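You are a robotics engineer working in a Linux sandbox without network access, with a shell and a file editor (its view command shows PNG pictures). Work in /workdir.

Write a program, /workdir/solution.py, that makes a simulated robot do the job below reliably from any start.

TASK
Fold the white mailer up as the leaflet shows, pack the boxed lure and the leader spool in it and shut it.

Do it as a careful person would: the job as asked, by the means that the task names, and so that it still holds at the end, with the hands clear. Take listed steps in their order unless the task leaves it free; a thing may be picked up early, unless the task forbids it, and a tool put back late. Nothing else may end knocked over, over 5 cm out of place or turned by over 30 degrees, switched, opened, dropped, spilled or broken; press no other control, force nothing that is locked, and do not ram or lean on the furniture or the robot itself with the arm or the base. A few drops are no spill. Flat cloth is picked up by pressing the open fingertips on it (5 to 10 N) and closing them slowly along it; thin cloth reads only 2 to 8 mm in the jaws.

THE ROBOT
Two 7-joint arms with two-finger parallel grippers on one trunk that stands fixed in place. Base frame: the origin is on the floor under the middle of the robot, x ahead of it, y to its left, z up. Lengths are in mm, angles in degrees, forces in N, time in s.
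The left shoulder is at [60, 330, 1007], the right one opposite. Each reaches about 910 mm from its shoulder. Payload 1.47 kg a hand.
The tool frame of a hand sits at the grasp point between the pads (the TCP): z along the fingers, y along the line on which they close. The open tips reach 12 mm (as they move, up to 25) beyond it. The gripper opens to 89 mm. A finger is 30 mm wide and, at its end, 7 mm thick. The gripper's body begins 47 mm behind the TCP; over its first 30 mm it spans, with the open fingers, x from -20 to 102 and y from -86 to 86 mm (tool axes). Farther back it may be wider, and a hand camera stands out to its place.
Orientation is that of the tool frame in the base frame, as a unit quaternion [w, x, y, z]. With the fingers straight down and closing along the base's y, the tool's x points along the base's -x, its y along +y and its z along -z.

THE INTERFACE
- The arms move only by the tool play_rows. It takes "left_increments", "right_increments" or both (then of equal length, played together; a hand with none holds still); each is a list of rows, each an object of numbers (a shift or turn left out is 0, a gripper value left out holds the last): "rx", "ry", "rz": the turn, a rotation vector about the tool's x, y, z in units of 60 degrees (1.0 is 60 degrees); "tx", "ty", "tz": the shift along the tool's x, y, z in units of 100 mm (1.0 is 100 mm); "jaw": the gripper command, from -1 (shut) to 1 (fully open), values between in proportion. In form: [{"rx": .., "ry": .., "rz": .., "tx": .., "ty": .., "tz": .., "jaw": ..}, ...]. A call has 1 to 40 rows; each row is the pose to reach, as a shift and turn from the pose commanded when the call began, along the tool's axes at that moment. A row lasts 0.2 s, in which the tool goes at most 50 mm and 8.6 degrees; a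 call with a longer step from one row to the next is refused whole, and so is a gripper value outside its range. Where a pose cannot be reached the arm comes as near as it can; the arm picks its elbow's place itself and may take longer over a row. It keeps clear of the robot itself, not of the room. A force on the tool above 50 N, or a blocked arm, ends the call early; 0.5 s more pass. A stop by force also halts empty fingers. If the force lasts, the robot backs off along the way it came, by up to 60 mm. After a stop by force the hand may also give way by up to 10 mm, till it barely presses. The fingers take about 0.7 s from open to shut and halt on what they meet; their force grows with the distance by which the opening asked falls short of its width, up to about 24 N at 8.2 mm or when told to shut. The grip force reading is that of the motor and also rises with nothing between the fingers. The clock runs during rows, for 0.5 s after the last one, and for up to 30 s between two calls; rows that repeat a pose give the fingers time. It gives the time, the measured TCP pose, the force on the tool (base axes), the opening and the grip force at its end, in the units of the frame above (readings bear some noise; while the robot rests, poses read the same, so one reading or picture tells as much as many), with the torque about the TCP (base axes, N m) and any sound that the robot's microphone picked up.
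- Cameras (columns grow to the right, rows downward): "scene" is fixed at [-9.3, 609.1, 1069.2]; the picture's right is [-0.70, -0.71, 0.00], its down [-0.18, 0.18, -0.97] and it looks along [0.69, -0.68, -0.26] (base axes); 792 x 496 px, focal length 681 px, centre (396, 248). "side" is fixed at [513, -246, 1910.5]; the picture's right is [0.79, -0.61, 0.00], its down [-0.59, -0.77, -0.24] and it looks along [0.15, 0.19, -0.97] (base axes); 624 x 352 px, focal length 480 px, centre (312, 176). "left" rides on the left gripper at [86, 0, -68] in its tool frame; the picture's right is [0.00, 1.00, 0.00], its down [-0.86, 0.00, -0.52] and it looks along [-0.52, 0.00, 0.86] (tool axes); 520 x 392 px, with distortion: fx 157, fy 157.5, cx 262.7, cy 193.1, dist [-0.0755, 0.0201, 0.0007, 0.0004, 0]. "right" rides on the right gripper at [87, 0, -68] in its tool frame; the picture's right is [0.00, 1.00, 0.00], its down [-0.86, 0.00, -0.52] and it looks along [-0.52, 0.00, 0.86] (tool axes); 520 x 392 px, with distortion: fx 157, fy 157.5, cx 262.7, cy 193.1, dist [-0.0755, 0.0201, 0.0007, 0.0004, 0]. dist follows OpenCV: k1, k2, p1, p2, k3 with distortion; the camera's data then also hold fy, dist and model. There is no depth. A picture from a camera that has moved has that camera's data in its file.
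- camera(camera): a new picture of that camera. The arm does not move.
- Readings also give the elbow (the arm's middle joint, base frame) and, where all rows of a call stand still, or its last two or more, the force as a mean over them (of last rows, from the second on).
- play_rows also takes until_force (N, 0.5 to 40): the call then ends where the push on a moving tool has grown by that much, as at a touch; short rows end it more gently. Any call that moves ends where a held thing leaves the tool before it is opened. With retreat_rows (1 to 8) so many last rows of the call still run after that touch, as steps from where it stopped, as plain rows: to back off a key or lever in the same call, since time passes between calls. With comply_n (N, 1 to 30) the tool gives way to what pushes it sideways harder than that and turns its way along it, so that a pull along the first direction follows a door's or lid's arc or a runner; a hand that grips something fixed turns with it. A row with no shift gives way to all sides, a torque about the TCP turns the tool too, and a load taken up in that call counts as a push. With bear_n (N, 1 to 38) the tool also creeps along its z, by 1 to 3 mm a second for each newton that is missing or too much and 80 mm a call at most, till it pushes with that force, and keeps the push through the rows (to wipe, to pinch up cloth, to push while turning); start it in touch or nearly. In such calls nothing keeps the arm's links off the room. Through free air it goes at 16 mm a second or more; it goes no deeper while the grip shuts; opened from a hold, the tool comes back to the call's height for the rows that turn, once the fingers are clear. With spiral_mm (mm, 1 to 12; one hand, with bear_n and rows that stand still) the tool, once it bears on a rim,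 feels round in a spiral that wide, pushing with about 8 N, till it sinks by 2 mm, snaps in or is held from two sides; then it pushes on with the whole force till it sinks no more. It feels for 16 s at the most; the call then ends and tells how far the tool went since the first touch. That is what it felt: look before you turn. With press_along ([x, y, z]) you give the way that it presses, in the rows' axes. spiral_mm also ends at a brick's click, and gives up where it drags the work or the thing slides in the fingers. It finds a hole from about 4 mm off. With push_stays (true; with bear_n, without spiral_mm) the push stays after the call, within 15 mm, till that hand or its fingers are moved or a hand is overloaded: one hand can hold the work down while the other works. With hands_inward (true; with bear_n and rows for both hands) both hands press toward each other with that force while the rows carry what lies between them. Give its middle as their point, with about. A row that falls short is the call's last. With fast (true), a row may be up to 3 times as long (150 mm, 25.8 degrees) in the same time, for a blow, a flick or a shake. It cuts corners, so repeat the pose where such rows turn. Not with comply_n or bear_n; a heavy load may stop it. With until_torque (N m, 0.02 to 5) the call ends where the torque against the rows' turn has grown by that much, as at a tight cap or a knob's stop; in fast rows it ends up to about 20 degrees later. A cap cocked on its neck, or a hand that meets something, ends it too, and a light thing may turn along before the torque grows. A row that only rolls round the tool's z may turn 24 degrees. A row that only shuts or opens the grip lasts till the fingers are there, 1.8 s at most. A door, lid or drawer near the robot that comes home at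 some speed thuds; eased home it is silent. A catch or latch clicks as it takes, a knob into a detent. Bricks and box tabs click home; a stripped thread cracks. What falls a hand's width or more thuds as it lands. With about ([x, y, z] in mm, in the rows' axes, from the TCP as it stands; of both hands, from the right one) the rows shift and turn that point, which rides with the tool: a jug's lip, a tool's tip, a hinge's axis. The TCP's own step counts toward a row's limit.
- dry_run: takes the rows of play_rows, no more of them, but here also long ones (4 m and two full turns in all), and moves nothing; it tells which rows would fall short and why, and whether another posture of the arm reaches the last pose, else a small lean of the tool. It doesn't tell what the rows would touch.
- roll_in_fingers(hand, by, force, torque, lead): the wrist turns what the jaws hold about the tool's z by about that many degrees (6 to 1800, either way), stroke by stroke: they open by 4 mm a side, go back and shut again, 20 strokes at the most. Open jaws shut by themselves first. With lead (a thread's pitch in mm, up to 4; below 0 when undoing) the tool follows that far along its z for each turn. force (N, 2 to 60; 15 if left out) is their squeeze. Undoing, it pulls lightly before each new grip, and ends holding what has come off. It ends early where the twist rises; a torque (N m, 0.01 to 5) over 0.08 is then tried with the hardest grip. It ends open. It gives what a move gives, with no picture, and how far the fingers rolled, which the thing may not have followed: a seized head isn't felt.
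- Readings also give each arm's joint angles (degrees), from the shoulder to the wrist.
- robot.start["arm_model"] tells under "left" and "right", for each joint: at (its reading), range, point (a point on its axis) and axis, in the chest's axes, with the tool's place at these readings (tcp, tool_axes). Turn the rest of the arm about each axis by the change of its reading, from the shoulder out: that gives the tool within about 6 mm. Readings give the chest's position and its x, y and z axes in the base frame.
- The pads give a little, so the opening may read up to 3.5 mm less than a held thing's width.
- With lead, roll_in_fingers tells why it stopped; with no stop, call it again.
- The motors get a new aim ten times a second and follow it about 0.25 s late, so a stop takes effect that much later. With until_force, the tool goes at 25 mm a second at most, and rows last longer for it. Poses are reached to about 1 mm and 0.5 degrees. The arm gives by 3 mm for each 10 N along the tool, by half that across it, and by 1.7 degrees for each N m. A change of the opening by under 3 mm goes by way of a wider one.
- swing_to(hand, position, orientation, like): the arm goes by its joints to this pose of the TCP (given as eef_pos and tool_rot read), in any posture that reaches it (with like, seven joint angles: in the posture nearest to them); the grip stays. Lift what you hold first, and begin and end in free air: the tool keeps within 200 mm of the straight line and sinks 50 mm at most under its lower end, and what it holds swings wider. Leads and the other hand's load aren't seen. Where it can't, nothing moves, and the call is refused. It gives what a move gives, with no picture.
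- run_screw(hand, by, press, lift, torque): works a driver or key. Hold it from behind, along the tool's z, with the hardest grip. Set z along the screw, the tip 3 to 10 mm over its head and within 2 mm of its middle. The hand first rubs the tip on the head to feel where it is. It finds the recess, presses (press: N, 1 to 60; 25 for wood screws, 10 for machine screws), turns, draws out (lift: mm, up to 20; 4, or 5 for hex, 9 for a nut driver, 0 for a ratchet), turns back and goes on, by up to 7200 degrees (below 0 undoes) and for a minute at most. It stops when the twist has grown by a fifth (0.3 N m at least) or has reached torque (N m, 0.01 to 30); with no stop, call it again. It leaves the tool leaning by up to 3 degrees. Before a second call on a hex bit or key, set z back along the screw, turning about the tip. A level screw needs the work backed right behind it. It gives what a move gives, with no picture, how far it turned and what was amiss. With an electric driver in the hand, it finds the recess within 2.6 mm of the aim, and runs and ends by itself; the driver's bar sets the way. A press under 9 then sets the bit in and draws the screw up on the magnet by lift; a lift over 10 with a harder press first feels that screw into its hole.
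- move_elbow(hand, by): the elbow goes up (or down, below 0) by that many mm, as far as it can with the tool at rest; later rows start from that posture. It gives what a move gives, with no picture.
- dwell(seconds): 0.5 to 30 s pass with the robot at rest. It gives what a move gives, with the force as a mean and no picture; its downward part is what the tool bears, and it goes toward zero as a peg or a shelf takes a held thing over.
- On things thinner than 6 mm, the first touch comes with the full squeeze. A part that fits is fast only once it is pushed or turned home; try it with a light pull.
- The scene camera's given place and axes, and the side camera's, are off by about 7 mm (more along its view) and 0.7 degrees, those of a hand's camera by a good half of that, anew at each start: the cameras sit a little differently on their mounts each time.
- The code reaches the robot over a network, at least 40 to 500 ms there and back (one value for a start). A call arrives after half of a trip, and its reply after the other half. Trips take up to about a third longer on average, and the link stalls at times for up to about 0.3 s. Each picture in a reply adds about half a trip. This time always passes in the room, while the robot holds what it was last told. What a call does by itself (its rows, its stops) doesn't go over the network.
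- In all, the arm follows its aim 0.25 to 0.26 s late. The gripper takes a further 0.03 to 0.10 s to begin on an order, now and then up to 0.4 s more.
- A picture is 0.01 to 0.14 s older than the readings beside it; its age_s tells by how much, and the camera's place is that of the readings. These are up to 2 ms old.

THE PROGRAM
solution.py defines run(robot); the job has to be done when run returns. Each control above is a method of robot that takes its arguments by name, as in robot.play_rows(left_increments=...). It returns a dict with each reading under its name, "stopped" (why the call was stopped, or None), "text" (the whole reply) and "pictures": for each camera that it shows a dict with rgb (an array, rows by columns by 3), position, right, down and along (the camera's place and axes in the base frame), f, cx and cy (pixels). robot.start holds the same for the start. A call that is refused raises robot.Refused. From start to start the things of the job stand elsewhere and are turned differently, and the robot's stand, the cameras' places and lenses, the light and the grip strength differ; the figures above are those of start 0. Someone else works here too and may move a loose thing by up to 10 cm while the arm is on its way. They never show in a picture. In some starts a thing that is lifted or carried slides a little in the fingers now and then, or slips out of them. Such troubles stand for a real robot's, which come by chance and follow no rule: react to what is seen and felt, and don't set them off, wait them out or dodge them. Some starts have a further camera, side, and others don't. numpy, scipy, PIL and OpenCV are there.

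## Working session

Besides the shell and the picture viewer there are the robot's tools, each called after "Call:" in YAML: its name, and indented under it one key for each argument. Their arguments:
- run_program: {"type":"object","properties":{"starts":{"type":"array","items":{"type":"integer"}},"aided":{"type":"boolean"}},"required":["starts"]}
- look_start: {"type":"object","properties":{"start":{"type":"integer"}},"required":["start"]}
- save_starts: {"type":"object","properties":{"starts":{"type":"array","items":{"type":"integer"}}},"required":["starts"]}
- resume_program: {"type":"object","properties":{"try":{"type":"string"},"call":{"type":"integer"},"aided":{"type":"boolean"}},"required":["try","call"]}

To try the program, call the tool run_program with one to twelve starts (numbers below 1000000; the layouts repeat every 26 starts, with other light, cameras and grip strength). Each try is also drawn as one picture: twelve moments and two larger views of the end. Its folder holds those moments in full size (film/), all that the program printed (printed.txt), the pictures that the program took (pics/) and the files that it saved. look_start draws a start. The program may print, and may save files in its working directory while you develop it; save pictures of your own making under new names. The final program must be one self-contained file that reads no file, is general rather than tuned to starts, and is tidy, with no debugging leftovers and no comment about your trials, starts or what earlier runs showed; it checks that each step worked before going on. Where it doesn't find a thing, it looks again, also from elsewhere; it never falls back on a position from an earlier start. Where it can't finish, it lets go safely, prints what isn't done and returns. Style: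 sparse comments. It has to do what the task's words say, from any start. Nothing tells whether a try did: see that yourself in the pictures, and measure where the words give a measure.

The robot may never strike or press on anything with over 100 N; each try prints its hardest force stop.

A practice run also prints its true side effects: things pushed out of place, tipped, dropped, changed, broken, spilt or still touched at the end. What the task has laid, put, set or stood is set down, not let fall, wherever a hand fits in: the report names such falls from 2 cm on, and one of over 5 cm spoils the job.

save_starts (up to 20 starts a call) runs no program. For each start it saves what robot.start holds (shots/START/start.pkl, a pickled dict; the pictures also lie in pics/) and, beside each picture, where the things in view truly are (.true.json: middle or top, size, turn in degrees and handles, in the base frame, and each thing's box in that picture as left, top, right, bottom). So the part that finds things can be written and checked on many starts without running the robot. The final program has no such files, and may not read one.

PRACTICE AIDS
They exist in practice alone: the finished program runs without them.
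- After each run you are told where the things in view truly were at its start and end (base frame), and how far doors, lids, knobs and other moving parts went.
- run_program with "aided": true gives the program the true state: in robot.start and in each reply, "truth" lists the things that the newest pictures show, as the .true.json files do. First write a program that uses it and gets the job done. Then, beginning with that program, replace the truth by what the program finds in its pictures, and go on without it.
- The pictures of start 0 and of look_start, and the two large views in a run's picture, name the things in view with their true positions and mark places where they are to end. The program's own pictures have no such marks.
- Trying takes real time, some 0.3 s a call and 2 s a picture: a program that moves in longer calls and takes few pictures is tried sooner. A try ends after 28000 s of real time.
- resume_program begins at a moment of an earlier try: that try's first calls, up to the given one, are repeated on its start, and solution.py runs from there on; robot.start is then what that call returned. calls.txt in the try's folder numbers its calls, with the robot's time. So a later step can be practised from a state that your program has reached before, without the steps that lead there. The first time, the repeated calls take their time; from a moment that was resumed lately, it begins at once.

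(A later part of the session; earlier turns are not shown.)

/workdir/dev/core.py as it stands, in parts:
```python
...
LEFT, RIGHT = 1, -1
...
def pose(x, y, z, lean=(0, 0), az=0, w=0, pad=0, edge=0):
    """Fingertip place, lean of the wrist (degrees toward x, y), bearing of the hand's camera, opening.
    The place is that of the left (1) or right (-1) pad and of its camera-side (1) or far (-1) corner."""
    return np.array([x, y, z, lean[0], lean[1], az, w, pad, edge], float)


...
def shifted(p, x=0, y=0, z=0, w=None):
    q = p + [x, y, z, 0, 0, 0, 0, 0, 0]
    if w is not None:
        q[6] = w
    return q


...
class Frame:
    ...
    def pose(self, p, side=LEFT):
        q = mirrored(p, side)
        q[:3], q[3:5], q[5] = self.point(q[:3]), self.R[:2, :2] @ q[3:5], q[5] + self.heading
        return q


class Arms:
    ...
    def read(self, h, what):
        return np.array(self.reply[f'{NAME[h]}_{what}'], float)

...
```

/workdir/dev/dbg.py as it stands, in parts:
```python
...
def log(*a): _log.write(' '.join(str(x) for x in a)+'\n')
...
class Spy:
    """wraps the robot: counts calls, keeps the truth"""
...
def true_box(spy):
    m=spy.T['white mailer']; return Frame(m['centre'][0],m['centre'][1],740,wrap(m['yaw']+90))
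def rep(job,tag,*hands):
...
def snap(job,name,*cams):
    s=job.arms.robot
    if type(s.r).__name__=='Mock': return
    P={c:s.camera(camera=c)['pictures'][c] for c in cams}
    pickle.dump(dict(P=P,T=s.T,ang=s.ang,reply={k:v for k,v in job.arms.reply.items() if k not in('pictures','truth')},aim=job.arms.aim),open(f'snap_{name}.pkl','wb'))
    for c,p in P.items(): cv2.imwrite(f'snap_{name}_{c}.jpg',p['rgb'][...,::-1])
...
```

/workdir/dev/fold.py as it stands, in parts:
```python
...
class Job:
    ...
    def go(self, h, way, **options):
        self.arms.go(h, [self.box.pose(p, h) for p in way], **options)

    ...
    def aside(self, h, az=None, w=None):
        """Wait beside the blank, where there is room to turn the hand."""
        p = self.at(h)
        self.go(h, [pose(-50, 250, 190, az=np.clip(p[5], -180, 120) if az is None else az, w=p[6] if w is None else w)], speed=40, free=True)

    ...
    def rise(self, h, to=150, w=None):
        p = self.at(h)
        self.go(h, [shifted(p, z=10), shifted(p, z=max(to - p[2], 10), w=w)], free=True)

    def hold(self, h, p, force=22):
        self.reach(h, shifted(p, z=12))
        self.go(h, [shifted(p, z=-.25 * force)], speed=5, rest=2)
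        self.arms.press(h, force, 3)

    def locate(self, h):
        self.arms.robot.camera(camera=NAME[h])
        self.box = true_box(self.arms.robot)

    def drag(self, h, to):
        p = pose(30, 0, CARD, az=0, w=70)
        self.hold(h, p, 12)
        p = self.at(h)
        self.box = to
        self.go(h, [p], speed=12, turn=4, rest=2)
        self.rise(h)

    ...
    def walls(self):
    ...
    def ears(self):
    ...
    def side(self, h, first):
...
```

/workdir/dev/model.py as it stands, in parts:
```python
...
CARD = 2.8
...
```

```bash
cd /workdir/dev; cat model.py; cat fold.py; cat r1.py; cat dbg.py
```

```text
# ---------------------------------------------------------------- the blank: x toward the lid, y to the left

CARD = 2.8
WALL_X, SIDE_Y, EAR_Y, WING_Y = 59, 93.2, 90, 82
HEIGHT, LID_X, TUCK_X = 61, 120, 234.3
TOP_Y, INNER_Y, EDGE_Y = 154.3, 161.1, 220


def blank_panels():
    """name: (parent, a point of its crease, the way from there outward, outline on the flat blank)"""
    def both(half):
        return half + [(x, -y) for x, y in half[::-1]]
    notch = [(-120 + 10.5 * sin(a), 10.5 * cos(a)) for a in (0, 30, 60, 85)]
    corner = [(269.5 + 20 * sin(a), 57.5 + 20 * cos(a)) for a in (0, 30, 60, 90)]
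    panels = {
        'floor': (None, (0, 0), (1, 0), both([(-59, SIDE_Y), (59, SIDE_Y)])),
        'front': ('floor', (-WALL_X, 0), (-1, 0), both([(-59, 90), (-120, 90)] + notch)),
        'back': ('floor', (WALL_X, 0), (1, 0), both([(59, 90), (120, 90)])),
        'lid': ('back', (LID_X, 0), (1, 0), both([(120, 82), (TUCK_X, 82)])),
        'tuck': ('lid', (TUCK_X, 0), (1, 0), both([(TUCK_X, 77.5)] + corner)),
    }
    ear = [(62, 90), (62, 144.5), (101.5, 144.5), (116, 121), (117, 90)]
    wing = [(124, 82)] + [(172 - 48 * cos(a), 82 + 52 * sin(a)) for a in (22, 45, 68, 90)] + [(210, 134), (227, 82)]
    inner = [(56.5, INNER_Y), (53, EDGE_Y), (42, EDGE_Y), (41, 222.5), (21, 222.5), (20, EDGE_Y)]
    for s, side in NAME.items():
        for name, parent, y, outline in (
                ('front ear', 'front', EAR_Y, [(-x, y) for x, y in ear]),
                ('back ear', 'back', EAR_Y, ear),
                ('wing', 'lid', WING_Y, wing),
                ('outer', 'floor', SIDE_Y, [(60, SIDE_Y), (60, TOP_Y), (-60, TOP_Y), (-60, SIDE_Y)]),
                ('top', side + ' outer', TOP_Y, [(56.5, TOP_Y), (56.5, INNER_Y), (-56.5, INNER_Y), (-56.5, TOP_Y)]),
                ('inner', side + ' top', INNER_Y, inner + [(-x, y) for x, y in inner[::-1]])):
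            panels[f'{side} {name}'] = (parent, (0, s * y), (0, s), [(x, s * y) for x, y in outline])
    return panels


PANELS = blank_panels()


def folded(angles):
    """The turn and shift that take each panel from the flat blank to its place, for these crease angles."""
    out = {}
    for name, (parent, at, way, _) in PANELS.items():
        if parent is None:
            out[name] = np.eye(3), np.zeros(3)
            continue
        R = cv2.Rodrigues(np.radians(angles.get(name, 0)) * np.array([way[1], -way[0], 0.]))[0]
        hinge = np.array([*at, CARD / 2])
        Rp, tp = out[parent]
        out[name] = Rp @ R, Rp @ (hinge - R @ hinge) + tp
    return out


# ---------------------------------------------------------------- folding; ways are written for the left hand

class Job:
    def __init__(self, robot):
        self.arms = Arms(robot)
        self.box = None

    def go(self, h, way, **options):
        self.arms.go(h, [self.box.pose(p, h) for p in way], **options)

    def at(self, h):
        p = self.arms.aim[h].copy()
        p[:3], p[3:5], p[5] = self.box.local(p[:3]), p[3:5] @ self.box.R[:2, :2], p[5] - self.box.heading
        return mirrored(p, h)

    def aside(self, h, az=None, w=None):
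        """Wait beside the blank, where there is room to turn the hand."""
        p = self.at(h)
        self.go(h, [pose(-50, 250, 190, az=np.clip(p[5], -180, 120) if az is None else az, w=p[6] if w is None else w)], speed=40, free=True)

    def reach(self, h, p, over=150):
        above = shifted(p, z=max(over - p[2], 0))
        if abs(self.at(h)[5] - p[5]) > 30:
            self.aside(h, p[5], p[6])
        self.go(h, [above, p], speed=35, rest=1, free=True)

    def rise(self, h, to=150, w=None):
        p = self.at(h)
        self.go(h, [shifted(p, z=10), shifted(p, z=max(to - p[2], 10), w=w)], free=True)

    def hold(self, h, p, force=22):
        self.reach(h, shifted(p, z=12))
        self.go(h, [shifted(p, z=-.25 * force)], speed=5, rest=2)
        self.arms.press(h, force, 3)

    def locate(self, h):
        self.arms.robot.camera(camera=NAME[h])
        self.box = true_box(self.arms.robot)

    def drag(self, h, to):
        p = pose(30, 0, CARD, az=0, w=70)
        self.hold(h, p, 12)
        p = self.at(h)
        self.box = to
        self.go(h, [p], speed=12, turn=4, rest=2)
        self.rise(h)

    def find_edge(self, h, p, inward):
        """Set the pad down beside an edge and slide it up to it; gives how far inward of p the edge is."""
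        d = np.array(inward)
        self.reach(h, shifted(p, *(-9 * d), z=12))
        self.go(h, [shifted(p, *(-9 * d))], speed=4, rest=1)
        return 0

    def break_front(self, h):
        def at(a, r=50):
            return pose(-WALL_X - r * cos(a), 45, r * sin(a), (-30, 10), -180, edge=-1)
        self.reach(h, at(-22, 90))
        nominal(self, front=None, left_front_ear=None, right_front_ear=None)
        self.go(h, [at(a) for a in span(-25, 45, 7)], speed=8, rest=2)
        rep(self, 'F up', h)
        self.go(h, [at(a) for a in span(45, 5, 10)] + [at(5, 85)], speed=12)
        nominal(self, front=22, left_front_ear=0, right_front_ear=0)
        self.rise(h)
        rep(self, 'F rel')

    def break_back(self, h):
        def at(a, into, twist=0):
            x, y = np.array([WALL_X + 162 * cos(a), 102]) - into * np.array([cos(18), sin(18)])
            return pose(x, y, 162 * sin(a) - .5, turn_z(18)[:2, :2] @ [5, twist], 108, 70, pad=-1)
        self.reach(h, shifted(at(0, -6), z=12))
        self.go(h, [at(0, -6), at(0, -6), at(0, 5)], speed=3, rest=2)
        rep(self, 'B push', h)
        nominal(self, back=None, lid=None, tuck=None, left_wing=None, right_wing=None, left_back_ear=None, right_back_ear=None)
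        self.go(h, [at(4.5, 5), at(4.5, 5, 28)], speed=5, turn=5, rest=2)
        rep(self, 'B twist', h)
        for a, b in ((5, 35), (35, 68)):
            self.go(h, [at(a, 6, 28) for a in span(a, b, 3.5)], speed=11, rest=2)
            rep(self, f'B {b}', h)
        expect(self, 'back', 45)
        self.go(h, [at(a, 2, 28) for a in span(68, 30, 6)] + [at(30, -15, 28)], speed=18)
        nominal(self, back=30, lid=0, tuck=0, left_wing=0, right_wing=0, left_back_ear=0, right_back_ear=0)
        self.go(h, [shifted(at(30, -15, 28), y=90, z=30)])
        rep(self, 'B rel')

    def flip_back(self, h):
        def at(a, out=0):
            r, drop, y = (np.interp(a, [70, 95, 115, 135, 146], v) for v in
                          ([167, 150, 135, 90, 50], [18, 0, 0, 0, 0], [97, 97, 70, 30, 10]))
            return pose(WALL_X + r * cos(a) + out, y, r * sin(a) - drop + 2, (0, 20), 0, edge=-1)
        self.go(h, [shifted(at(30, 15), y=90, z=30), shifted(at(30, 15), y=60), at(30, 15)], free=True)
        nominal(self, back=None, lid=None, tuck=None, left_wing=None, right_wing=None, left_back_ear=None, right_back_ear=None)
        for a, b in ((30, 90), (90, 135), (135, 147)):
            self.go(h, [at(a) for a in span(a, b, 5.5)], speed=20, rest=2)
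            rep(self, f'B flip {b}', h)
        self.go(h, [at(a) for a in span(147, 75, 6)] + [at(75, 15)], speed=25)
        nominal(self, back=84, lid=0, tuck=0, left_wing=0, right_wing=0, left_back_ear=0, right_back_ear=0)
        self.go(h, [shifted(at(75, 15), y=120)])
        self.aside(h)
        rep(self, 'B rel')
        expect(self, 'back', 70)

    def flip_front(self, h):
        def at(a, r=48):
            return pose(-WALL_X - r * cos(a) - 1.4 * sin(a), 45, 1.4 + r * sin(a) - 1.4 * cos(a), (-30, 10), -180, edge=-1)
        self.reach(h, at(5, 90))
        nominal(self, front=None, left_front_ear=None, right_front_ear=None)
        for a, b in ((5, 146),):
            self.go(h, [at(a) for a in span(a, b, 10)], speed=10, rest=2)
            rep(self, f'F flip {b}', h)
        self.go(h, [at(a) for a in span(146, 70, 12)] + [shifted(at(70), x=-25)], speed=12)
        nominal(self, front=84, left_front_ear=0, right_front_ear=0)
        self.rise(h)
        rep(self, 'F rel')
        expect(self, 'front', 70)

    def fold_ear(self, h, end):
        """end = 1 for the back wall's ear, -1 for the front wall's."""
        def at(a, gap=0):
            lean = (-25 * a / 135, 40 - 10 * a / 135) if end > 0 else (0, 15)
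            normal = np.array([end * cos(a), sin(a), 0])
            clear = np.abs(normal @ axes(pose(0, 0, 0, lean, 90))[:, :2]) @ [15, 6.5] + 1.4 + gap
            x, y, _ = [end * (WALL_X + 2 - 36 * sin(a)), EAR_Y + 36 * cos(a), 0] + clear * normal
            return pose(x, y, 20, lean, 90)
        name = NAME[h] + (' back ear' if end > 0 else ' front ear')
        self.reach(h, shifted(at(0, 18), y=60 if end > 0 else 0))
        self.go(h, [at(0, 18)])
        nominal(self, **{name: None})
        for a, b in ((0, 45), (45, 90), (90, 145)):
            self.go(h, [at(a) for a in span(a, b, 12)], speed=8, rest=2)
            rep(self, f'{name} {b}', h)
        self.go(h, [at(a) for a in span(145, 60, 15)] + [at(60, 20)], speed=12)
        nominal(self, **{name: 72})
        self.go(h, [shifted(at(60, 20), y=30)])
        self.rise(h)
        rep(self, 'ear rel')
        expect(self, name, 50)

    def pinch_front(self, h):
        p = pose(-WALL_X - 1, 35, 32, (0, 20), 90, 34)
        self.reach(h, p)
        nominal(self, front=None)
        self.go(h, [shifted(p, w=0)], rest=4)
        self.go(h, [shifted(p, z=-4, w=0)], speed=2, rest=2)
        self.arms.press(h, 12)
        rep(self, 'pinch F', h)

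    def let_go(self, h, w=34):
        p = self.at(h)
        self.go(h, [shifted(p, z=3)], speed=2)
        self.go(h, [shifted(p, z=3, w=w)], rest=2, free=True)
        self.rise(h)

    def crease_inner(self, h):
        def walk(a, into, twist=0):
            return pose(0, TOP_Y + 6.8 * cos(a / 2) + 58.9 * cos(a) - into, 6.8 * sin(a / 2) + 58.9 * sin(a) - .5,
                        (-twist, 5), -180, 66, pad=-1)
        def sweep(a, r=46):
            return pose(0, INNER_Y + r * cos(a) + 1.4 * sin(a), 3.4 + r * sin(a) - 1.4 * cos(a), (0, 25), 90, edge=-1)
        name = NAME[h] + ' inner'
        self.reach(h, shifted(walk(0, -7), z=12))
        self.go(h, [walk(0, -7), walk(0, -7), walk(0, 5)], speed=3, rest=2)
        rep(self, 'inner push', h)
        nominal(self, **{name: None})
        self.go(h, [walk(10, 6), walk(10, 6, 25)], speed=5, turn=5, rest=2)
        rep(self, 'inner twist', h)
        self.go(h, [walk(a, 6, 25) for a in span(10, 75, 6)], speed=7, rest=2)
        rep(self, 'inner up', h)
        expect(self, name, 40)
        self.go(h, [walk(a, 0, 25) for a in span(75, 35, 10)] + [walk(35, -12, 25)], speed=12)
        nominal(self, **{name: 32})
        self.rise(h)
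        self.reach(h, sweep(22, 90))
        nominal(self, **{name: None})
        self.go(h, [sweep(a) for a in span(22, 158, 10)], speed=10, rest=2)
        rep(self, 'inner flip', h)
        self.go(h, [sweep(a) for a in span(158, 75, 12)] + [shifted(sweep(75), y=25)], speed=12)
        nominal(self, **{name: 78, NAME[h] + ' top': 9})
        self.rise(h)
        rep(self, 'inner rel')

    def break_outer(self, h):
        def at(a, w=0):
            lean = -a / 2
            y, z = SIDE_Y + 68 * cos(a + 1) + 28 * sin(lean), 1.4 + 68 * sin(a + 1) + 28 * cos(lean)
            return pose(0, y, z, (0, lean), -180, w)
        self.reach(h, shifted(at(0, 40), y=2))
        nominal(self, **{NAME[h] + k: None for k in (' inner', ' top', ' outer')})
        self.go(h, [at(0)], rest=4)
        rep(self, 'pinch inner', h)
        self.go(h, [at(a) for a in span(0, 52, 6)], speed=7, rest=2)
        rep(self, 'outer up', h)
        self.go(h, [at(a) for a in span(52, 28, 8)] + [at(28, 40)], speed=10, rest=2)
        self.go(h, [backed(at(28, 40), 45)])
        nominal(self, **{NAME[h] + k: v for k, v in ((' inner', 75), (' top', 9), (' outer', 25))})
        self.rise(h)
        rep(self, 'outer rel')
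        expect(self, NAME[h] + ' outer', 15)

    def roll_side(self, h, first):
        def at(a, out=0):
            r = np.interp(a, [35, 70], [66, 52])
            deep = np.interp(a, [35, 70], [13, 0])
            y, z = SIDE_Y + r * cos(a) + 1.4 * sin(a), 1.4 + r * sin(a) - 1.4 * cos(a)
            return pose(-5, y - (deep - out) * sin(55), z - (deep - out) * cos(55), (0, 55), -180, 89, pad=-1)
        def grip(z, lean, w):
            return pose(-5, SIDE_Y + 1, z, (-10 * (1 - lean / 55), lean), -180, w, pad=-1)
        self.reach(h, shifted(at(19, 25), z=3))
        nominal(self, **{NAME[h] + k: None for k in (' inner', ' top', ' outer')})
        for a, b in ((19, 35), (35, 60), (60, 90)):
            self.go(h, [at(a) for a in span(a, b, 6)], speed=8, rest=2)
            rep(self, f'side {b}', h)
        nominal(self, **{NAME[h] + k: 90 for k in (' front ear', ' back ear')})
        for g in ((52, 35, 62), (48, 15, 48), (34, 0, 44)):
            self.go(h, [grip(*g)], speed=8, turn=5, rest=2)
            rep(self, f'grip {g}', h)
        if first:
            self.let_go(-h)
            rep(self, 'F free', h)
            nudge = pose(175, 45, 198, (0, 15), 90, pad=-1)
            self.go(-h, [shifted(self.at(-h), z=130), shifted(nudge, z=70), nudge], speed=35, free=True)
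            nominal(self, back=None, lid=None, tuck=None, left_wing=None, right_wing=None, left_back_ear=None, right_back_ear=None)
            self.go(-h, [shifted(nudge, x=-110, z=10)], speed=15, rest=2)
            rep(self, 'nudge', h, -h)
        for g in ((24, 0, 30), (22, 0, 20), (22, 0, 14), (22, 0, 9), (22, 0, 0)):
            self.go(h, [grip(*g)], speed=5, turn=4, rest=3)
            rep(self, f'grip {g}', h)
        snap(self, 'roll', 'scene', 'side')
        rep(self, 'snap', h)
        p = with_tip(grip(22, 0, 10), 0, 0)
        self.go(h, [shifted(p, z=-4, w=0)], speed=2, rest=3)
        rep(self, 'down', h)
        self.go(h, [shifted(p, w=36)], rest=2)
        nominal(self, **{NAME[h] + k: 90 for k in (' inner', ' top', ' outer')})
        self.rise(h)
        rep(self, 'side rel')
        if first:
            self.go(-h, [shifted(nudge, x=-80, z=10), shifted(nudge, x=-80, z=80), shifted(nudge, x=-200, y=150, z=80)], speed=35)
            nominal(self, back=86, lid=0, tuck=0, left_wing=0, right_wing=0, left_back_ear=80, right_back_ear=80)
        else:
            self.let_go(-h)
        rep(self, 'all rel')
        expect(self, NAME[h] + ' outer', 80)

    def walls(self):
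        h = LEFT
        self.aside(h)
        self.hold(-h, pose(-5, 10, CARD, (0, 20), 90, 56))
        self.locate(-h)
        rep(self, 'hold', -h)
        self.break_front(h)
        self.break_back(h)
        self.rise(-h)
        self.hold(-h, pose(0, 168, CARD, (0, 20), 90, 70), 25)
        self.locate(h)
        rep(self, 'hold', -h)
        self.flip_back(h)
        self.rise(-h)
        self.locate(h)
        self.hold(-h, pose(20, 45, CARD, (-9, 0), -180, 50))
        self.locate(h)
        rep(self, 'hold', -h)
        self.flip_front(h)
        self.rise(-h)

    def ears(self):
        for h in (LEFT, RIGHT):
            self.aside(h)
            self.locate(h)
            self.pinch_front(-h)
            self.locate(h)
            for end in (1, -1):
                self.fold_ear(h, end)
            self.let_go(-h)
            nominal(self, front=86)

    def side(self, h, first):
        self.aside(h)
        self.locate(h)
        self.pinch_front(-h)
        self.crease_inner(h)
        self.locate(h)
        self.break_outer(h)
        self.locate(h)
        self.roll_side(h, first)
        nominal(self, front=88)
def run(robot):
    job=Job(Spy(robot)); job.box=true_box(job.arms.robot)
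    try:
        job.aside(RIGHT)
        job.drag(LEFT,Frame(490,0,740,0)); job.locate(LEFT); rep(job,'drag')
        job.walls(); snap(job,'walls','scene')
        job.ears(); snap(job,'ears','scene')
        job.side(RIGHT,True); job.side(LEFT,False)
    except Failed as e: log('FAILED',e)

import pickle
np.set_printoptions(precision=1, suppress=True, linewidth=200)
_log=open('log.txt','w',buffering=1)
def log(*a): _log.write(' '.join(str(x) for x in a)+'\n')
TN={'front wall':'front','back wall':'back','lid':'lid','tuck flap':'tuck'}
SH={'front':'F','back':'B','lid':'L','tuck':'T'}
for _s in ('left','right'):
    for _k,_v,_a in (('front ear','front ear','fe'),('back ear','back ear','be'),('outer wall','outer','o'),('wall top','top','t'),('inner wall','inner','i'),('lid wing','wing','w')):
        TN[_s+' '+_k]=_s+' '+_v; SH[_s+' '+_v]=_s[0]+_a
class Spy:
    """wraps the robot: counts calls, keeps the truth"""
    def __init__(s,r):
        s.r=r; s.start=r.start; s.Refused=r.Refused; s.n=0; s.T={}; s.ang={}; s.shown={}; s.take(r.start); s.M=None; s.snd=''
    def take(s,rep):
        t=rep.get('truth')
        if t:
            if isinstance(t,dict): t=t.get('things',t)
            for x in t:
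                s.T[x['name']]=x
                k=x['name'][13:]
                if k in TN: s.ang[TN[k]]=x['now']
        return rep
    def __getattr__(s,k):
        def f(**kw):
            s.n+=1; r=s.take(getattr(s.r,k)(**kw))
            if r.get('stopped') and 'until_force' not in kw: log(f'  [{s.n}] STOP',r['stopped'][:110])
            for l in r['text'].split('\n'):
                if 'sound' in l or 'click' in l or 'thud' in l: log(f'  [{s.n}]',l[:100])
            return r
        return f
def true_box(spy):
    m=spy.T['white mailer']; return Frame(m['centre'][0],m['centre'][1],740,wrap(m['yaw']+90))
def rep(job,tag,*hands):
    a=job.arms; s=a.robot
    if type(s.r).__name__=='Mock': return s.r.note(tag)
    o=[]
    for h in hands: o.append(f"{NAME[h][0]}F{job.box.R.T@a.force(h)} w{a.width(h):.0f}")
    for k,v in s.ang.items():
        if abs(v-s.shown.get(k,0))>1.5: o.append(f'{SH[k]}={v:.0f}'); s.shown[k]=v
    m=s.T.get('white mailer')
    if m:
        M=np.array([*m['centre'],wrap(m['yaw']+90),m['tilt']])
        if s.M is None or np.abs(M-s.M).max()>1.1: o.append('M'+str([int(round(x)) for x in M])); s.M=M
    log(f'[{s.n}] {tag}:',*o)
def nominal(job,**kw):
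    r=job.arms.robot.r
    if type(r).__name__=='Mock': r.state.update({k.replace('_',' '):v for k,v in kw.items()})
def snap(job,name,*cams):
    s=job.arms.robot
    if type(s.r).__name__=='Mock': return
    P={c:s.camera(camera=c)['pictures'][c] for c in cams}
    pickle.dump(dict(P=P,T=s.T,ang=s.ang,reply={k:v for k,v in job.arms.reply.items() if k not in('pictures','truth')},aim=job.arms.aim),open(f'snap_{name}.pkl','wb'))
    for c,p in P.items(): cv2.imwrite(f'snap_{name}_{c}.jpg',p['rgb'][...,::-1])
def expect(job,name,lo,hi=200):
    s=job.arms.robot
    if type(s.r).__name__=='Mock': return
    if not lo<=s.ang.get(name,-99)<=hi: s.camera(camera='scene'); s.camera(camera='side')
    if not lo<=s.ang.get(name,-99)<=hi: snap(job,'fail','scene'); raise Failed(f'{name}={s.ang.get(name)}')
def resume(robot):
    job=Job(Spy(robot)); a=job.arms
    for h in NAME:
        if a.width(h)<6: a.aim[h][6]=0
    a.robot.camera(camera='side'); job.box=true_box(a.robot); rep(job,'resume'); return job
```

```bash
cd /workdir; cat dev/mock.py; cat dev/vis0.py; ls runs; cut -c1-200 runs/022*/log.txt | tail -120; ls start0 start0/pics shots/0 shots/0/pics
```

```text
import sys, pickle, numpy as np, cv2, os
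from scipy.spatial.transform import Rotation as Rot
from scipy.spatial import cKDTree
from kin import Kin
os.chdir('/tmp'); G={}; exec(open('/workdir/solution.py').read(),G)
PANELS,folded,tip_offset=G['PANELS'],G['folded'],G['tip_offset']
def boxes(w):
    t=tip_offset(w,0,0)[2]; B=[]
    for s in (1,-1):
        y=lambda a,b:sorted((s*a,s*b))
        B+=[('tip',(-15,15),y(w/2,w/2+6.5),(t-42,t)),('tip',(-8,8),y(w/2+6.5,w/2+12.5),(t-45,t-11))]
        k=51+35*min(1,w/89)**.8; 
        for f in (0,.33,.66,1):
            yy=(w/2+16)*(1-f)+k*f; zz=(t-45)*(1-f)-42*f
            B.append(('link',(-14,14),y(max(0,yy-22),yy),(zz-8,zz+4)))
    B+=[('body',(-20,28),(-51,51),(-150,-47)),('cam',(75,105),(-21,21),(-98,-62)),('cam',(28,75),(-8,8),(-125,-95)),('back',(-55,-20),(-30,30),(-118,-82)),('wrist',(-37,37),(-37,37),(-260,-150))]
    return B
_c={}
def cloud(w):
    w=round(w/3)*3
    if w not in _c:
        P=[];L=[]
        for n,*r in boxes(w):
            st=4 if n in('tip','link') else 7
            g=np.stack(np.meshgrid(*[np.linspace(a,b,max(2,int((b-a)/st)+1)) for a,b in r],indexing='ij'),-1)
            m=np.ones(g.shape[:3],bool); m[1:-1,1:-1,1:-1]=False; p=g[m]
            if n=='wrist': p[:,:2]*=37/np.maximum(np.hypot(p[:,0],p[:,1]),37)[:,None]
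            P.append(p); L+=[n]*len(p)
        _c[w]=np.vstack(P),np.array(L)
    return _c[w]
def polydist(q,poly):
    a=np.array(poly,float); b=np.roll(a,-1,0); d=b-a; r=q[:,None]-a
    f=np.clip((r*d).sum(-1)/(d*d).sum(-1),0,1); D=np.linalg.norm(r-f[...,None]*d,axis=-1).min(1)
    c=((a[:,1]>q[:,None,1])!=(b[:,1]>q[:,None,1]))&(q[:,None,0]<a[:,0]+(q[:,None,1]-a[:,1])*d[:,0]/np.where(d[:,1]==0,1e-9,d[:,1]))
    return np.where(c.sum(1)%2==1,0,D)
class Mock:
    mock=True; Refused=Exception
    def __init__(s,n,box):
        s.start=pickle.load(open(f'/workdir/shots/{n}/start.pkl','rb')); s.box=G['Frame'](*box); s.state={}
        s.start['truth']=[dict(name='white mailer',centre=[box[0],box[1],741],yaw=box[3]-90,tilt=0)]
        s.K={h:Kin(s.start,h) for h in('left','right')}; s.P={}; s.w={}; s.J={}
        for h in s.K:
            s.P[h]=np.array(s.start[h+'_eef_pos']),Rot.from_quat(np.roll(s.start[h+'_tool_rot'],-1)).as_matrix(); s.w[h]=89; s.J[h]=s.K[h].fk(s.K[h].q)[2]
        s.bad={}; s.rows=0; s.shots=[]
    def flag(s,k,v): s.bad[k]=min(s.bad.get(k,1e9),v)
    def check(s,moved):
        T=folded({k:v for k,v in s.state.items() if v is not None}); C={}
        for h in s.K:
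            p,R=s.P[h]; c,L=cloud(s.w[h]); X=c@R.T+p; J=s.J[h]
            C[h]=X,np.vstack([np.linspace(J[a],J[b],12) for a,b in((3,4),(4,6))]+[np.linspace(J[6],p-R[:,2]*150,5)])
            X=s.box.local(X)
            for n in('link','body','cam','back','wrist'):
                z=X[L==n,2].min()
                if z<12: s.flag(f'{h[0]}.{n}-table',z)
            for k,(par,_,_,poly) in PANELS.items():
                if s.state.get(k,0) is None: continue
                Rk,tk=T[k]; q=(X-tk)@Rk; m=np.abs(q[:,2]-1.4)<12
                if not m.any(): continue
                d=np.hypot(polydist(q[m,:2],poly),q[m,2]-1.4)-1.4
                for n in set(L[m]):
                    v=d[L[m]==n].min()
                    if v<(6 if n!='tip' else 3) and not(n=='tip' and abs(Rk[2,2])>.999): s.flag(f'{h[0]}.{n}-{G["SH"].get(k,k)}',v)
        (a,la),(b,lb)=C['left'],C['right']; tb=cKDTree(b[::2])
        d=min(tb.query(a[::2],distance_upper_bound=40)[0].min(),tb.query(la)[0].min()-48,cKDTree(lb).query(a[::3])[0].min()-48,cKDTree(lb).query(la)[0].min()-96)
        if d<30: s.flag('HANDS',d)
    def reply(s):
        r=dict(stopped=None,text='')
        for h in s.K:
            r.update({h+'_eef_pos':s.P[h][0],h+'_tool_rot':np.roll(Rot.from_matrix(s.P[h][1]).as_quat(),1),h+'_gripper_width':s.w[h],h+'_contact_force':np.zeros(3),h+'_joint angles':np.degrees(s.K[h].q)})
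        return r
    def play_rows(s,left_increments=None,right_increments=None,**kw):
        I={h:r for h,r in(('left',left_increments),('right',right_increments)) if r}; P0=dict(s.P)
        for i in range(len(next(iter(I.values())))):
            s.rows+=1
            for h,rows in I.items():
                r=rows[i]; p0,R0=P0[h]; p=p0+R0@np.array([r['tx'],r['ty'],r['tz']])*100; R=R0@Rot.from_rotvec(np.array([r['rx'],r['ry'],r['rz']])*60,degrees=True).as_matrix()
                assert np.linalg.norm(p-s.P[h][0])<50 and np.degrees(Rot.from_matrix(R@s.P[h][1].T).magnitude())<8.6,'step'
                s.P[h]=p,R; s.w[h]=(r['jaw']+1)*44.5; K=s.K[h]; K.q,ep,er,s.J[h]=K.ik(p,R)
                if ep>1 or er>1: s.flag(h[0]+'.SHORT',-max(ep,er))
                m=np.degrees(np.minimum(K.q-K.lim[:,0],K.lim[:,1]-K.q))
                for j in np.where(m<8)[0]: s.flag(f'{h[0]}.j{j+1}',m[j])
                if np.degrees(K.q[3])<50: s.flag(h[0]+'.stretch',np.degrees(K.q[3]))
            s.check(I)
        return s.reply()
    def camera(s,camera): return dict(pictures={camera:None},text='')
    def note(s,tag):
        print(f'{tag}:',' '.join(f'{k}={v:.0f}' for k,v in s.bad.items())); s.bad={}
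        if any(tag.startswith(t) for t in sys.argv[2:]): s.shots.append(np.hstack([s.draw(*v,tag) for v in((200,25),(270,5))]))
    def draw(s,az,el,tag):
        V=Rot.from_euler('zy',[-az,el],degrees=True).as_matrix(); im=np.full((330,420,3),255,np.uint8); Fs=[]
        T=folded({k:v or 0 for k,v in s.state.items()})
        for k,(_,_,_,poly) in PANELS.items(): Fs.append((np.c_[poly,[1.4]*len(poly)]@T[k][0].T+T[k][1],(170,215,235)))
        for h in s.K:
            p,R=s.P[h]
            for n,*r in boxes(s.w[h]):
                g=s.box.local(np.stack(np.meshgrid(*r,indexing='ij'),-1).reshape(8,3)@R.T+p)
                for f in((0,1,3,2),(4,5,7,6),(0,1,5,4),(2,3,7,6),(0,2,6,4),(1,3,7,5)): Fs.append((g[list(f)],(200,160,160) if h=='left' else(160,200,160)))
        for X,c in sorted(Fs,key=lambda f:(f[0]@V[0]).mean()):
            q=np.int32(np.c_[210+X@V[1]*.8,270-X@V[2]*.8]); cv2.fillPoly(im,[q],c); cv2.polylines(im,[q],True,(60,60,60))
        cv2.putText(im,tag,(5,15),0,.5,(0,0,200)); return im
m=Mock(23,eval(sys.argv[1])); G['run'](m); print('rows',m.rows)
if m.shots: cv2.imwrite('/workdir/pics/mock.png',np.vstack(m.shots))
import numpy as np, cv2, pickle
def project(p,X):
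    D=np.asarray(X,float)-np.array(p['position'])
    z=D@np.array(p['along']); zz=np.maximum(z,1e-3)
    x=D@np.array(p['right'])/zz; y=D@np.array(p['down'])/zz
    ok=z>1
    if p.get('dist') is not None:
        k1,k2,p1,p2,k3=p['dist']; r2=x*x+y*y; ok&=r2<9
        g=1+k1*r2+k2*r2**2+k3*r2**3
        x,y=x*g+2*p1*x*y+p2*(r2+2*x*x), y*g+p1*(r2+2*y*y)+2*p2*x*y
    uv=np.stack([p['cx']+p['f']*x,p['cy']+p.get('fy',p['f'])*y],-1)
    uv[~ok]=-1e4
    return uv
def ortho(p,c,yaw,z,ur=(-250,250),vr=(-150,320),s=2):
    a=np.radians(yaw); U=np.array([np.cos(a),np.sin(a),0]); V=np.array([-U[1],U[0],0])
    u,v=np.meshgrid(np.arange(ur[0],ur[1],1/s),np.arange(vr[1],vr[0],-1/s))
    X=np.r_[c[:2],z]+u[...,None]*U+v[...,None]*V
    uv=project(p,X).astype(np.float32)
    return cv2.remap(p['rgb'],uv[...,0],uv[...,1],cv2.INTER_CUBIC)
003_start0
004_start0
005_start23
006_start23
007_start23
008_start23
009_start23
010_start23
011_start23
012_start23
013_start23
014_start23
015_start23
016_start23
017_start23
018_start23
019_start23
020_start23
021_start23
022_start23
023_start23
[10] drag: M[510, 21, 741, 0, 0]
[18] hold: rF[-2.  -1.6 20.6] w57
[21] F up: lF[-3.2  0.6 -1.9] w0 F=47
[23] F rel: F=21
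[26] B push: lF[7.  0.5 0.1] w71
[27] B twist: lF[4.9 1.4 0. ] w71 B=2 L=2
[28] B 35: lF[5.1 2.  1.4] w71 B=23 L=15 lw=13
[29] B 68: lF[1.1 1.3 0.1] w70 B=62 L=11 lw=9
[31] B rel: B=25 L=0 lw=1
  [32] STOP stopped in row 4 (right hand): the held thing left the tool; the commanded pose is now the measured one
[39] hold: rF[-3.5  0.1 24.2] w73
[41] B flip 90: lF[ 1.1 -0.2  0.1] w0 B=84 L=8 M[508, 21, 742, 1, 0]
[42] B flip 135: lF[0.8 0.  1. ] w0 B=134 L=5
[43] B flip 146: lF[2.3 1.4 9.3] w0 rbe=-6 B=140 L=2 lbe=-6
[44] B flip 156: lF[ 3.3  3.4 15.1] w0 rbe=-14 B=143 lbe=-14
[45] B flip 163: lF[ 4.4  3.4 19.3] w0 rbe=-22 B=147 lbe=-22
[48] B rel: rbe=-9 B=82 lbe=-9
  [49] STOP stopped in row 4 (right hand): the held thing left the tool; the commanded pose is now the measured one
[58] hold: rF[-3.2 -2.3 20.1] w52
[61] F flip 140: lF[-4.1  1.6  4.8] w0 rfe=-4 F=137 lfe=-4
[62] F flip 154: lF[-9.2  5.2 12.4] w0 rfe=-24 F=146 lfe=-24
[63] F flip 160: lF[-10.2   7.6  16. ] w0 rfe=-38 F=150 lfe=-38
[65] F rel: rfe=-16 F=82 lfe=-16
  [66] STOP stopped in row 4 (right hand): the held thing left the tool; the commanded pose is now the measured one
[76] pinch F: rF[-3.3  0.1 11.6] w3 B=79 F=90
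[81] left back ear 45: lF[0.7 0.6 0.1] w0 B=87 lbe=41 M[509, 17, 741, -1, 0]
[82] left back ear 90: lF[0.7 0.8 0.3] w0 lbe=83
[83] left back ear 145: lF[-0.   0.8  0.3] w0 B=78 lbe=134
[86] ear rel: lbe=69
[89] left front ear 45: lF[-0.8  0.2  0.1] w0 lfe=34
[90] left front ear 90: lF[ 0.   0.8 -0.1] w0 lfe=84
[91] left front ear 145: lF[ 0.7  1.  -0. ] w0 lfe=148
[94] ear rel: lfe=78
[104] pinch F: lF[-1.6 -0.1 11.3] w3 B=76 M[506, 19, 742, 0, 0]
[108] right back ear 45: rF[ 0.8 -0.7  0.1] w0 rbe=42 B=86 M[508, 23, 741, 1, 0]
[109] right back ear 90: rF[ 0.2 -0.4  0.4] w0 rbe=84 B=88
[110] right back ear 145: rF[-0.1 -0.6  0.4] w0 rbe=135 B=78
[113] ear rel: rbe=70
[116] right front ear 45: rF[-1.2 -0.4 -0.2] w0 rfe=35
[117] right front ear 90: rF[-0.4 -0.9 -0.2] w0 rfe=87
[118] right front ear 145: rF[ 0.8 -1.2  0. ] w0 rfe=147
[121] ear rel: rfe=76
[132] pinch F: lF[-1.2 -0.1 10.6] w3 B=75 M[506, 22, 742, 0, 0]
[135] inner push: rF[-0.2 -5.1  2. ] w66
[136] inner twist: rF[ 1.  -5.1  0.2] w66 ri=2 rt=2 M[506, 24, 742, 0, 0]
[137] inner up: rF[-0.3 -1.8  3.5] w66 ri=66 rt=9 ro=5
[142] inner flip: rF[ 0.3 -1.2  1.1] w0 ri=143 rt=11 ro=1 rbe=73
[144] inner rel: ri=74 rt=2 rbe=70
[148] pinch inner: rF[-1.2 -1.1  0.1] w3 ri=87 M[506, 22, 742, 0, 0]
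[149] outer up: rF[-0.1 -2.5  1.1] w3 ri=62 ro=52 rbe=74 rfe=86 B=72
[152] outer rel: ri=74 ro=23 rbe=70 rfe=81
[155] side 60: rF[-1.8 -6.2  5.6] w89 ri=49 rt=-0 ro=57 rbe=76 rfe=87 M[507, 25, 741, 1, 0]
[156] side 90: rF[-1.4 -4.2  9.4] w89 ri=41 rt=-22 ro=85 rbe=88 rfe=89 B=70
[157] grip (52, 30, 50): rF[-0.3 -1.8  8.4] w50 ri=6 rt=-13 ro=88
[158] grip (40, 10, 48): rF[-6.5 -3.4 26.9] w50 ri=32 rt=-18 ro=90 rbe=90
  [159] STOP stopped in row 6 (right hand): the force on the tool passed its limit at 51 N (the readings are from after the
FAILED stopped in row 6 (right hand): the force on the tool passed its limit at 51 N (the readings are from after the stop); the commanded pose is now the measured one
shots/0:
pics
start.pkl

shots/0/pics:
000_left.json
000_left.png
000_left.true.json
000_right.json
000_right.png
000_right.true.json
000_scene.json
000_scene.png
000_scene.true.json
000_side.json
000_side.png
000_side.true.json

start0:
pics

start0/pics:
000_left.json
000_left.png
000_right.json
000_right.png
000_scene.json
000_scene.png
000_side.json
000_side.png
```

View /workdir/start0/pics/000_scene.png

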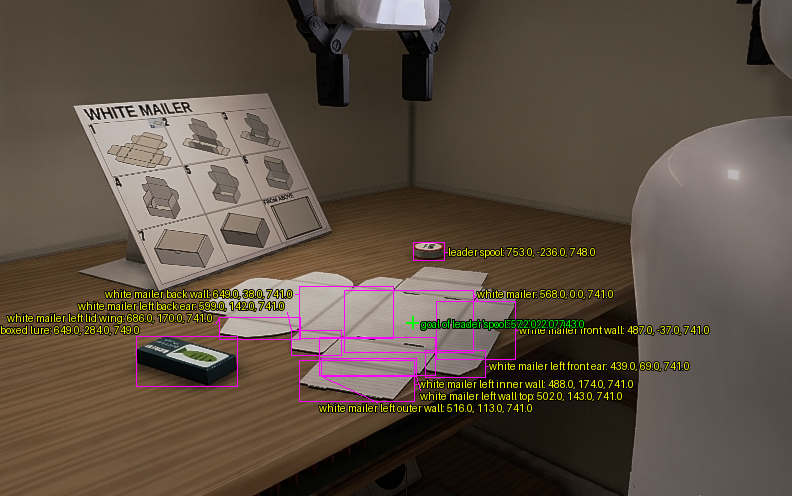

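```bash
cd /workdir; ls runs/022* runs/023*; head -20 runs/022*/calls.txt | cut -c1-260; echo; head -20 runs/023*/calls.txt | cut -c1-260; cat runs/023*/log.txt | cut -c1-250; cat runs/023*/printed.txt | cut -c1-300
```

```text
runs/022_start23:
calls.txt
film
film.png
log.txt
pics
printed.txt
snap_ears.pkl
snap_ears_scene.jpg
snap_walls.pkl
snap_walls_scene.jpg
solution.py

runs/023_start23:
calls.txt
film
film.png
log.txt
pics
printed.txt
solution.py
1 1.2 s play_rows
2 7.0 s play_rows
3 10.1 s play_rows
4 12.4 s play_rows
5 13.6 s play_rows
6 14.8 s play_rows
7 16.0 s play_rows
8 18.6 s play_rows
9 20.4 s play_rows
10 20.5 s camera
11 22.7 s play_rows
12 30.7 s play_rows
13 33.9 s play_rows
14 35.7 s play_rows
15 36.9 s play_rows
16 38.0 s play_rows
17 39.2 s play_rows
18 39.3 s camera
19 44.5 s play_rows
20 47.9 s play_rows

1 1.2 s play_rows
2 7.0 s play_rows
3 10.1 s play_rows
4 11.9 s play_rows
5 13.6 s play_rows
6 14.7 s play_rows
7 15.9 s play_rows
8 17.1 s play_rows
9 18.9 s play_rows
10 19.0 s camera
11 21.2 s play_rows
12 29.1 s play_rows
13 32.3 s play_rows
14 34.1 s play_rows
15 35.3 s play_rows
16 36.4 s play_rows
17 37.6 s play_rows
18 37.7 s camera
19 45.1 s play_rows
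20 48.3 s play_rows
[1] resume: M[559, 39, 741, -4, 0]
[4] side 35: rF[ 0.1 -0.1  0. ] w89
[5] side 60: rF[ 0.   0.  -0.2] w89
[6] side 90: rF[0.1 0.1 0.3] w89
[7] grip (52, 35, 62): rF[ 0.3  0.2 -0.1] w62
[8] grip (48, 15, 48): rF[-0.2  0.2 -0.4] w49
[9] grip (34, 0, 44): rF[ 0.1 -0.1 -0. ] w44
[12] F free: rF[0.4 0.2 0.3] w44
FAILED left hand out of reach, approached as far as the arm can: row 12 (row 12: the arm is stretched; short by 21.0 mm and 6.0 degrees)
```

```bash
cd /workdir/dev; python3 - <<'E'
s=open('fold.py').read()
s=s.replace("""        p = pose(30, 0, CARD, az=0, w=70)
        self.hold(h, p, 12)""","""        p = pose(30, 0, CARD, az=0, w=89)
        self.hold(h, p, 16)
        rep(self, 'drag hold', h)""")
s=s.replace("""        self.go(h, [p], speed=12, turn=4, rest=2)
        self.rise(h)
""","""        self.go(h, [p], speed=12, turn=4, rest=2)
        rep(self, 'dragged', h)
        self.rise(h)
""")
s=s.replace("""        self.go(h, [shifted(p, z=10), shifted(p, z=max(to - p[2], 10), w=w)], free=True)
""","""        if p[6] > 0:
            p[6] = min(p[6] + 5, 89)
        self.go(h, [shifted(p, z=10), shifted(p, z=max(to - p[2], 10), w=w)], free=True)
""")
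open('fold.py','w').write(s)
E
cat > r1.py <<'E'
def run(robot):
    job=Job(Spy(robot)); job.box=true_box(job.arms.robot)
    try:
        job.aside(RIGHT)
        job.drag(LEFT,Frame(485,0,740,0)); job.locate(LEFT); rep(job,'drag')
        job.walls(); snap(job,'walls','scene')
        job.ears(); snap(job,'ears','scene')
        job.side(RIGHT,True); job.side(LEFT,False)
    except Failed as e: log('FAILED',e)
E
./mk fold.py r1.py
```

```text
(no output)
```

Call:
run_program:
  starts: [23]
  aided: true

```text
start 23: the program ran to its end; ended at 378 s after 172 calls; force stops 0; side effects: none; picture: runs/024_start23/film.png
truly, at the start (base frame, mm): white mailer middle [572.0, 48.0, 741.0], turned -94.0 degrees; boxed lure middle [781.0, 262.0, 749.0], turned 99.0 degrees; white mailer inside top [576.0, 47.0, 743.0], turned -94.0 degrees; leader spool middle [652.0, -338.0, 748.0], turned 86.0 degrees; white mailer right inner wall middle [557.0, -143.0, 741.0], turned to 0.0 degrees (shut 90.0, open 0.0); white mailer right wall top middle [559.0, -110.0, 741.0], turned to 0.0 degrees (shut 90.0, open 0.0); white mailer right outer wall middle [562.0, -76.0, 741.0], turned to -0.0 degrees (shut 90.0, open 0.0); white mailer right back ear middle [651.0, -75.0, 741.0], turned to 0.0 degrees (shut 90.0, open 0.0); white mailer right front ear middle [475.0, -61.0, 741.0], turned to -0.0 degrees (shut 90.0, open 0.0); white mailer right lid wing middle [741.0, -70.0, 741.0], turned to 0.0 degrees (shut 90.0, open 0.0); white mailer back wall middle [661.0, 41.0, 741.0], turned to -0.0 degrees (shut 90.0, open 0.0); white mailer front wall middle [483.0, 55.0, 741.0], turned to 0.0 degrees (shut 90.0, open 0.0); white mailer lid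 middle [749.0, 34.0, 741.0], turned to -0.0 degrees (shut 90.0, open 0.0)
truly, at the end (base frame, mm): white mailer middle [492.0, 13.0, 741.0], turned -85.0 degrees; boxed lure middle [781.0, 262.0, 749.0], turned 99.0 degrees; white mailer inside top [496.0, 14.0, 743.0], turned -85.0 degrees; leader spool middle [652.0, -338.0, 748.0], turned 86.0 degrees; white mailer right inner wall middle [503.0, -106.0, 816.0], turned to 77.6 degrees (shut 90.0, open 0.0); white mailer right lid wing middle [579.0, -84.0, 859.0], turned to 0.1 degrees (shut 90.0, open 0.0); white mailer right wall top middle [504.0, -122.0, 790.0], turned to 1.3 degrees (shut 90.0, open 0.0); white mailer tuck flap middle [564.0, 20.0, 940.0], turned to 21.6 degrees (shut 90.0, open 0.0); white mailer right front ear middle [458.0, -85.0, 777.0], turned to 78.3 degrees (shut 90.0, open 0.0); white mailer lid middle [570.0, 20.0, 858.0], turned to 13.4 degrees (shut 90.0, open 0.0); white mailer right back ear middle [544.0, -80.0, 776.0], turned to 73.3 degrees (shut 90.0, open 0.0); white mailer right outer wall middle [502.0, -100.0, 765.0], turned to 48.6 degrees (shut 90.0, open 0.0); white mailer front wall middle [425.0, 7.0, 770.0], turned to 72.7 degrees (shut 90.0, open 0.0); white mailer back wall middle [559.0, 19.0, 771.0], turned to 74.1 degrees (shut 90.0, open 0.0); white mailer left lid wing middle [561.0, 124.0, 859.0], turned to 1.1 degrees (shut 90.0, open 0.0); white mailer left front ear middle [440.0, 106.0, 777.0], turned to 74.9 degrees (shut 90.0, open 0.0)
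truly, parts that move: white mailer right inner wall turns from 90 (shut) to 0 (open) degrees: 0 at the start, 0 to 146.9 on the way, 77.6 at the end; white mailer right wall top turns from 90 (shut) to 0 (open) degrees: 0 at the start, -0.7 to 13.3 on the way, 1.3 at the end; white mailer right outer wall turns from 90 (shut) to 0 (open) degrees: -0 at the start, -0.1 to 91 on the way, 48.6 at the end; white mailer right back ear turns from 90 (shut) to 0 (open) degrees: 0 at the start, -5.4 to 133.5 on the way, 73.3 at the end; white mailer right front ear turns from 90 (shut) to 0 (open) degrees: -0 at the start, -10.7 to 150.1 on the way, 78.3 at the end; white mailer right lid wing turns from 90 (shut) to 0 (open) degrees: 0 at the start, 0 to 0.2 on the way, 0.1 at the end; white mailer back wall turns from 90 (shut) to 0 (open) degrees: -0 at the start, -0 to 139.1 on the way, 74.1 at the end; white mailer front wall turns from 90 (shut) to 0 (open) degrees: 0 at the start, 0 to 140.2 on the way, 72.7 at the end
```

```bash
/workdir/lg 100
```

```text
runs/024_start23
[7] drag hold: lF[-2.6  0.4 13. ] w89 M[572, 48, 741, -4, 0]
[8] dragged: lF[2.9 1.3 8.4] w92 M[504, 16, 741, -1, 0]
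  [9] STOP stopped in row 3 (left hand): the held thing left the tool; the commanded pose is now the measured one
[11] drag: M[502, 16, 741, -1, 0]
[19] hold: rF[-2.5 -1.2 20.5] w58
[22] F up: lF[-2.   0.7 -3. ] w0 F=47
[24] F rel: F=21
[27] B push: lF[ 6.4  0.3 -0.1] w72
[28] B twist: lF[ 4.8  1.2 -0.1] w71 B=4 L=3
[29] B 35: lF[2.9 1.8 0.3] w71 B=28 L=12 lw=5
[30] B 68: lF[ 1.   0.3 -0.4] w70 B=62 L=10 lw=8
[32] B rel: B=25 L=0 lw=1
[39] hold: rF[-2.7  0.5 23.6] w72
[41] B flip 90: lF[ 0.8 -0.1 -0.3] w0 B=85 L=8
[42] B flip 135: lF[0.9 0.5 1. ] w0 B=133 L=5
[43] B flip 147: lF[2.6 2.2 8.3] w0 rbe=-5 B=139 L=1 lbe=-5
[46] B rel: rbe=-1 B=72 lbe=-1 M[498, 16, 742, 1, 0]
[55] hold: rF[-2.5 -2.1 20.3] w52
[58] F flip 146: lF[-7.3  3.2  6.1] w0 rfe=-10 F=140 lfe=-10 M[500, 15, 741, 1, 0]
[60] F rel: rfe=-1 F=72 lfe=-1
[69] pinch F: rF[ 0.8  1.1 12.4] w3 B=64 F=89 L=-0 M[500, 12, 742, 1, 0]
[74] left back ear 45: lF[ 0.9  0.7 -0.4] w0 B=77 lbe=46 M[500, 8, 742, 0, 0]
[75] left back ear 90: lF[0.5 0.5 0.2] w0 lbe=85
[76] left back ear 145: lF[-0.1  0.4  0.3] w0 B=68 lbe=134
[79] ear rel: lbe=70
[82] left front ear 45: lF[-0.9  0.8  0.4] w0 lfe=36
[83] left front ear 90: lF[-0.6  1.1 -0.5] w0 lfe=86
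[84] left front ear 145: lF[ 0.5  0.7 -0.1] w0 lfe=144 M[499, 10, 742, 1, 0]
[87] ear rel: lfe=75
[97] pinch F: lF[-2.   1.  11.6] w3 B=66 M[498, 8, 742, 1, 0]
[101] right back ear 45: rF[ 1.  -1.2 -0.3] w0 rbe=47 B=78 M[500, 10, 742, 2, 0]
[102] right back ear 90: rF[ 0.1 -0.9  0. ] w0 rbe=86 B=76
[103] right back ear 145: rF[-0.1 -0.3  0.4] w0 rbe=134 B=66
[106] ear rel: rbe=69
[109] right front ear 45: rF[-1.3 -0.6 -0.3] w0 rfe=35
[110] right front ear 90: rF[ 0.1 -1.3 -0.4] w0 rfe=88
[111] right front ear 145: rF[ 0.5 -0.6  0. ] w0 rfe=150
[114] ear rel: rfe=78
[124] pinch F: lF[-2.3  0.6 11.6] w3 B=64
[127] inner push: rF[ 0.6 -7.   0.9] w68
[128] inner twist: rF[ 2.3 -6.6  0.4] w67 ri=2 rt=2 M[502, 11, 741, 2, 0]
[129] inner up: rF[-0.3 -3.2  7.7] w67 ri=72 rt=7
[134] inner flip: rF[ 0.4 -2.3  1.8] w0 ri=147 rt=9 rbe=74
[136] inner rel: ri=77 rt=1 rbe=69
[140] pinch inner: rF[-1.5 -1.1  0.2] w3 ri=88 M[502, 9, 742, 1, 0]
[141] outer up: rF[-1.  -2.5  0.1] w3 ri=62 ro=53 rfe=86
[144] outer rel: ri=74 ro=22 rfe=82
[147] side 35: rF[ 0.2 -0.7 -0.5] w89 ro=34 rfe=84
[148] side 60: rF[ 0.1 -1.2 -1.4] w89 ro=61 rbe=74 rfe=88
[149] side 90: rF[-0.4 -1.4  0.4] w89 ro=90 rbe=89 rfe=90
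[150] grip (52, 35, 62): rF[ 0.3 -1.5  0.1] w62
[151] grip (48, 15, 48): rF[ 0.1 -2.   1.4] w48 ri=101 rt=3
[152] grip (34, 0, 44): rF[-4.1 -4.9 20. ] w51 ri=109 rt=11
[155] F free: rF[-3.5 -5.2 20.5] w51 rbe=91
[157] nudge: rF[-4.  -5.3 20.5] w50 lF[0.7 0.4 2.3] w0 L=26 T=40
[158] grip (24, 0, 30): rF[-6.9 -4.6 35.8] w45 rt=13
[159] grip (22, 0, 20): rF[-3.8  4.7 34.1] w45 F=77 T=38
[160] grip (22, 0, 14): rF[-2.4 10.2 32.2] w45
[161] grip (22, 0, 9): rF[-2.1 11.6 31.9] w45 L=28 T=33
[162] grip (22, 0, 0): rF[-1.9 10.  34.3] w44 F=76 M[502, 3, 741, 2, 0]
[164] snap: rF[-1.9 10.  34.3] w44
[165] down: rF[-6.4 -0.9 43.6] w45 rfe=93 T=32
  [167] STOP stopped in row 5 (right hand): the held thing left the tool; the commanded pose is now the measured one
[168] side rel: ri=78 rt=1 ro=49 rbe=74 rfe=78 B=75 F=73 L=13 T=22 M[492, 13, 741, 5, 0]
[169] all rel:
FAILED right outer=48.6
```

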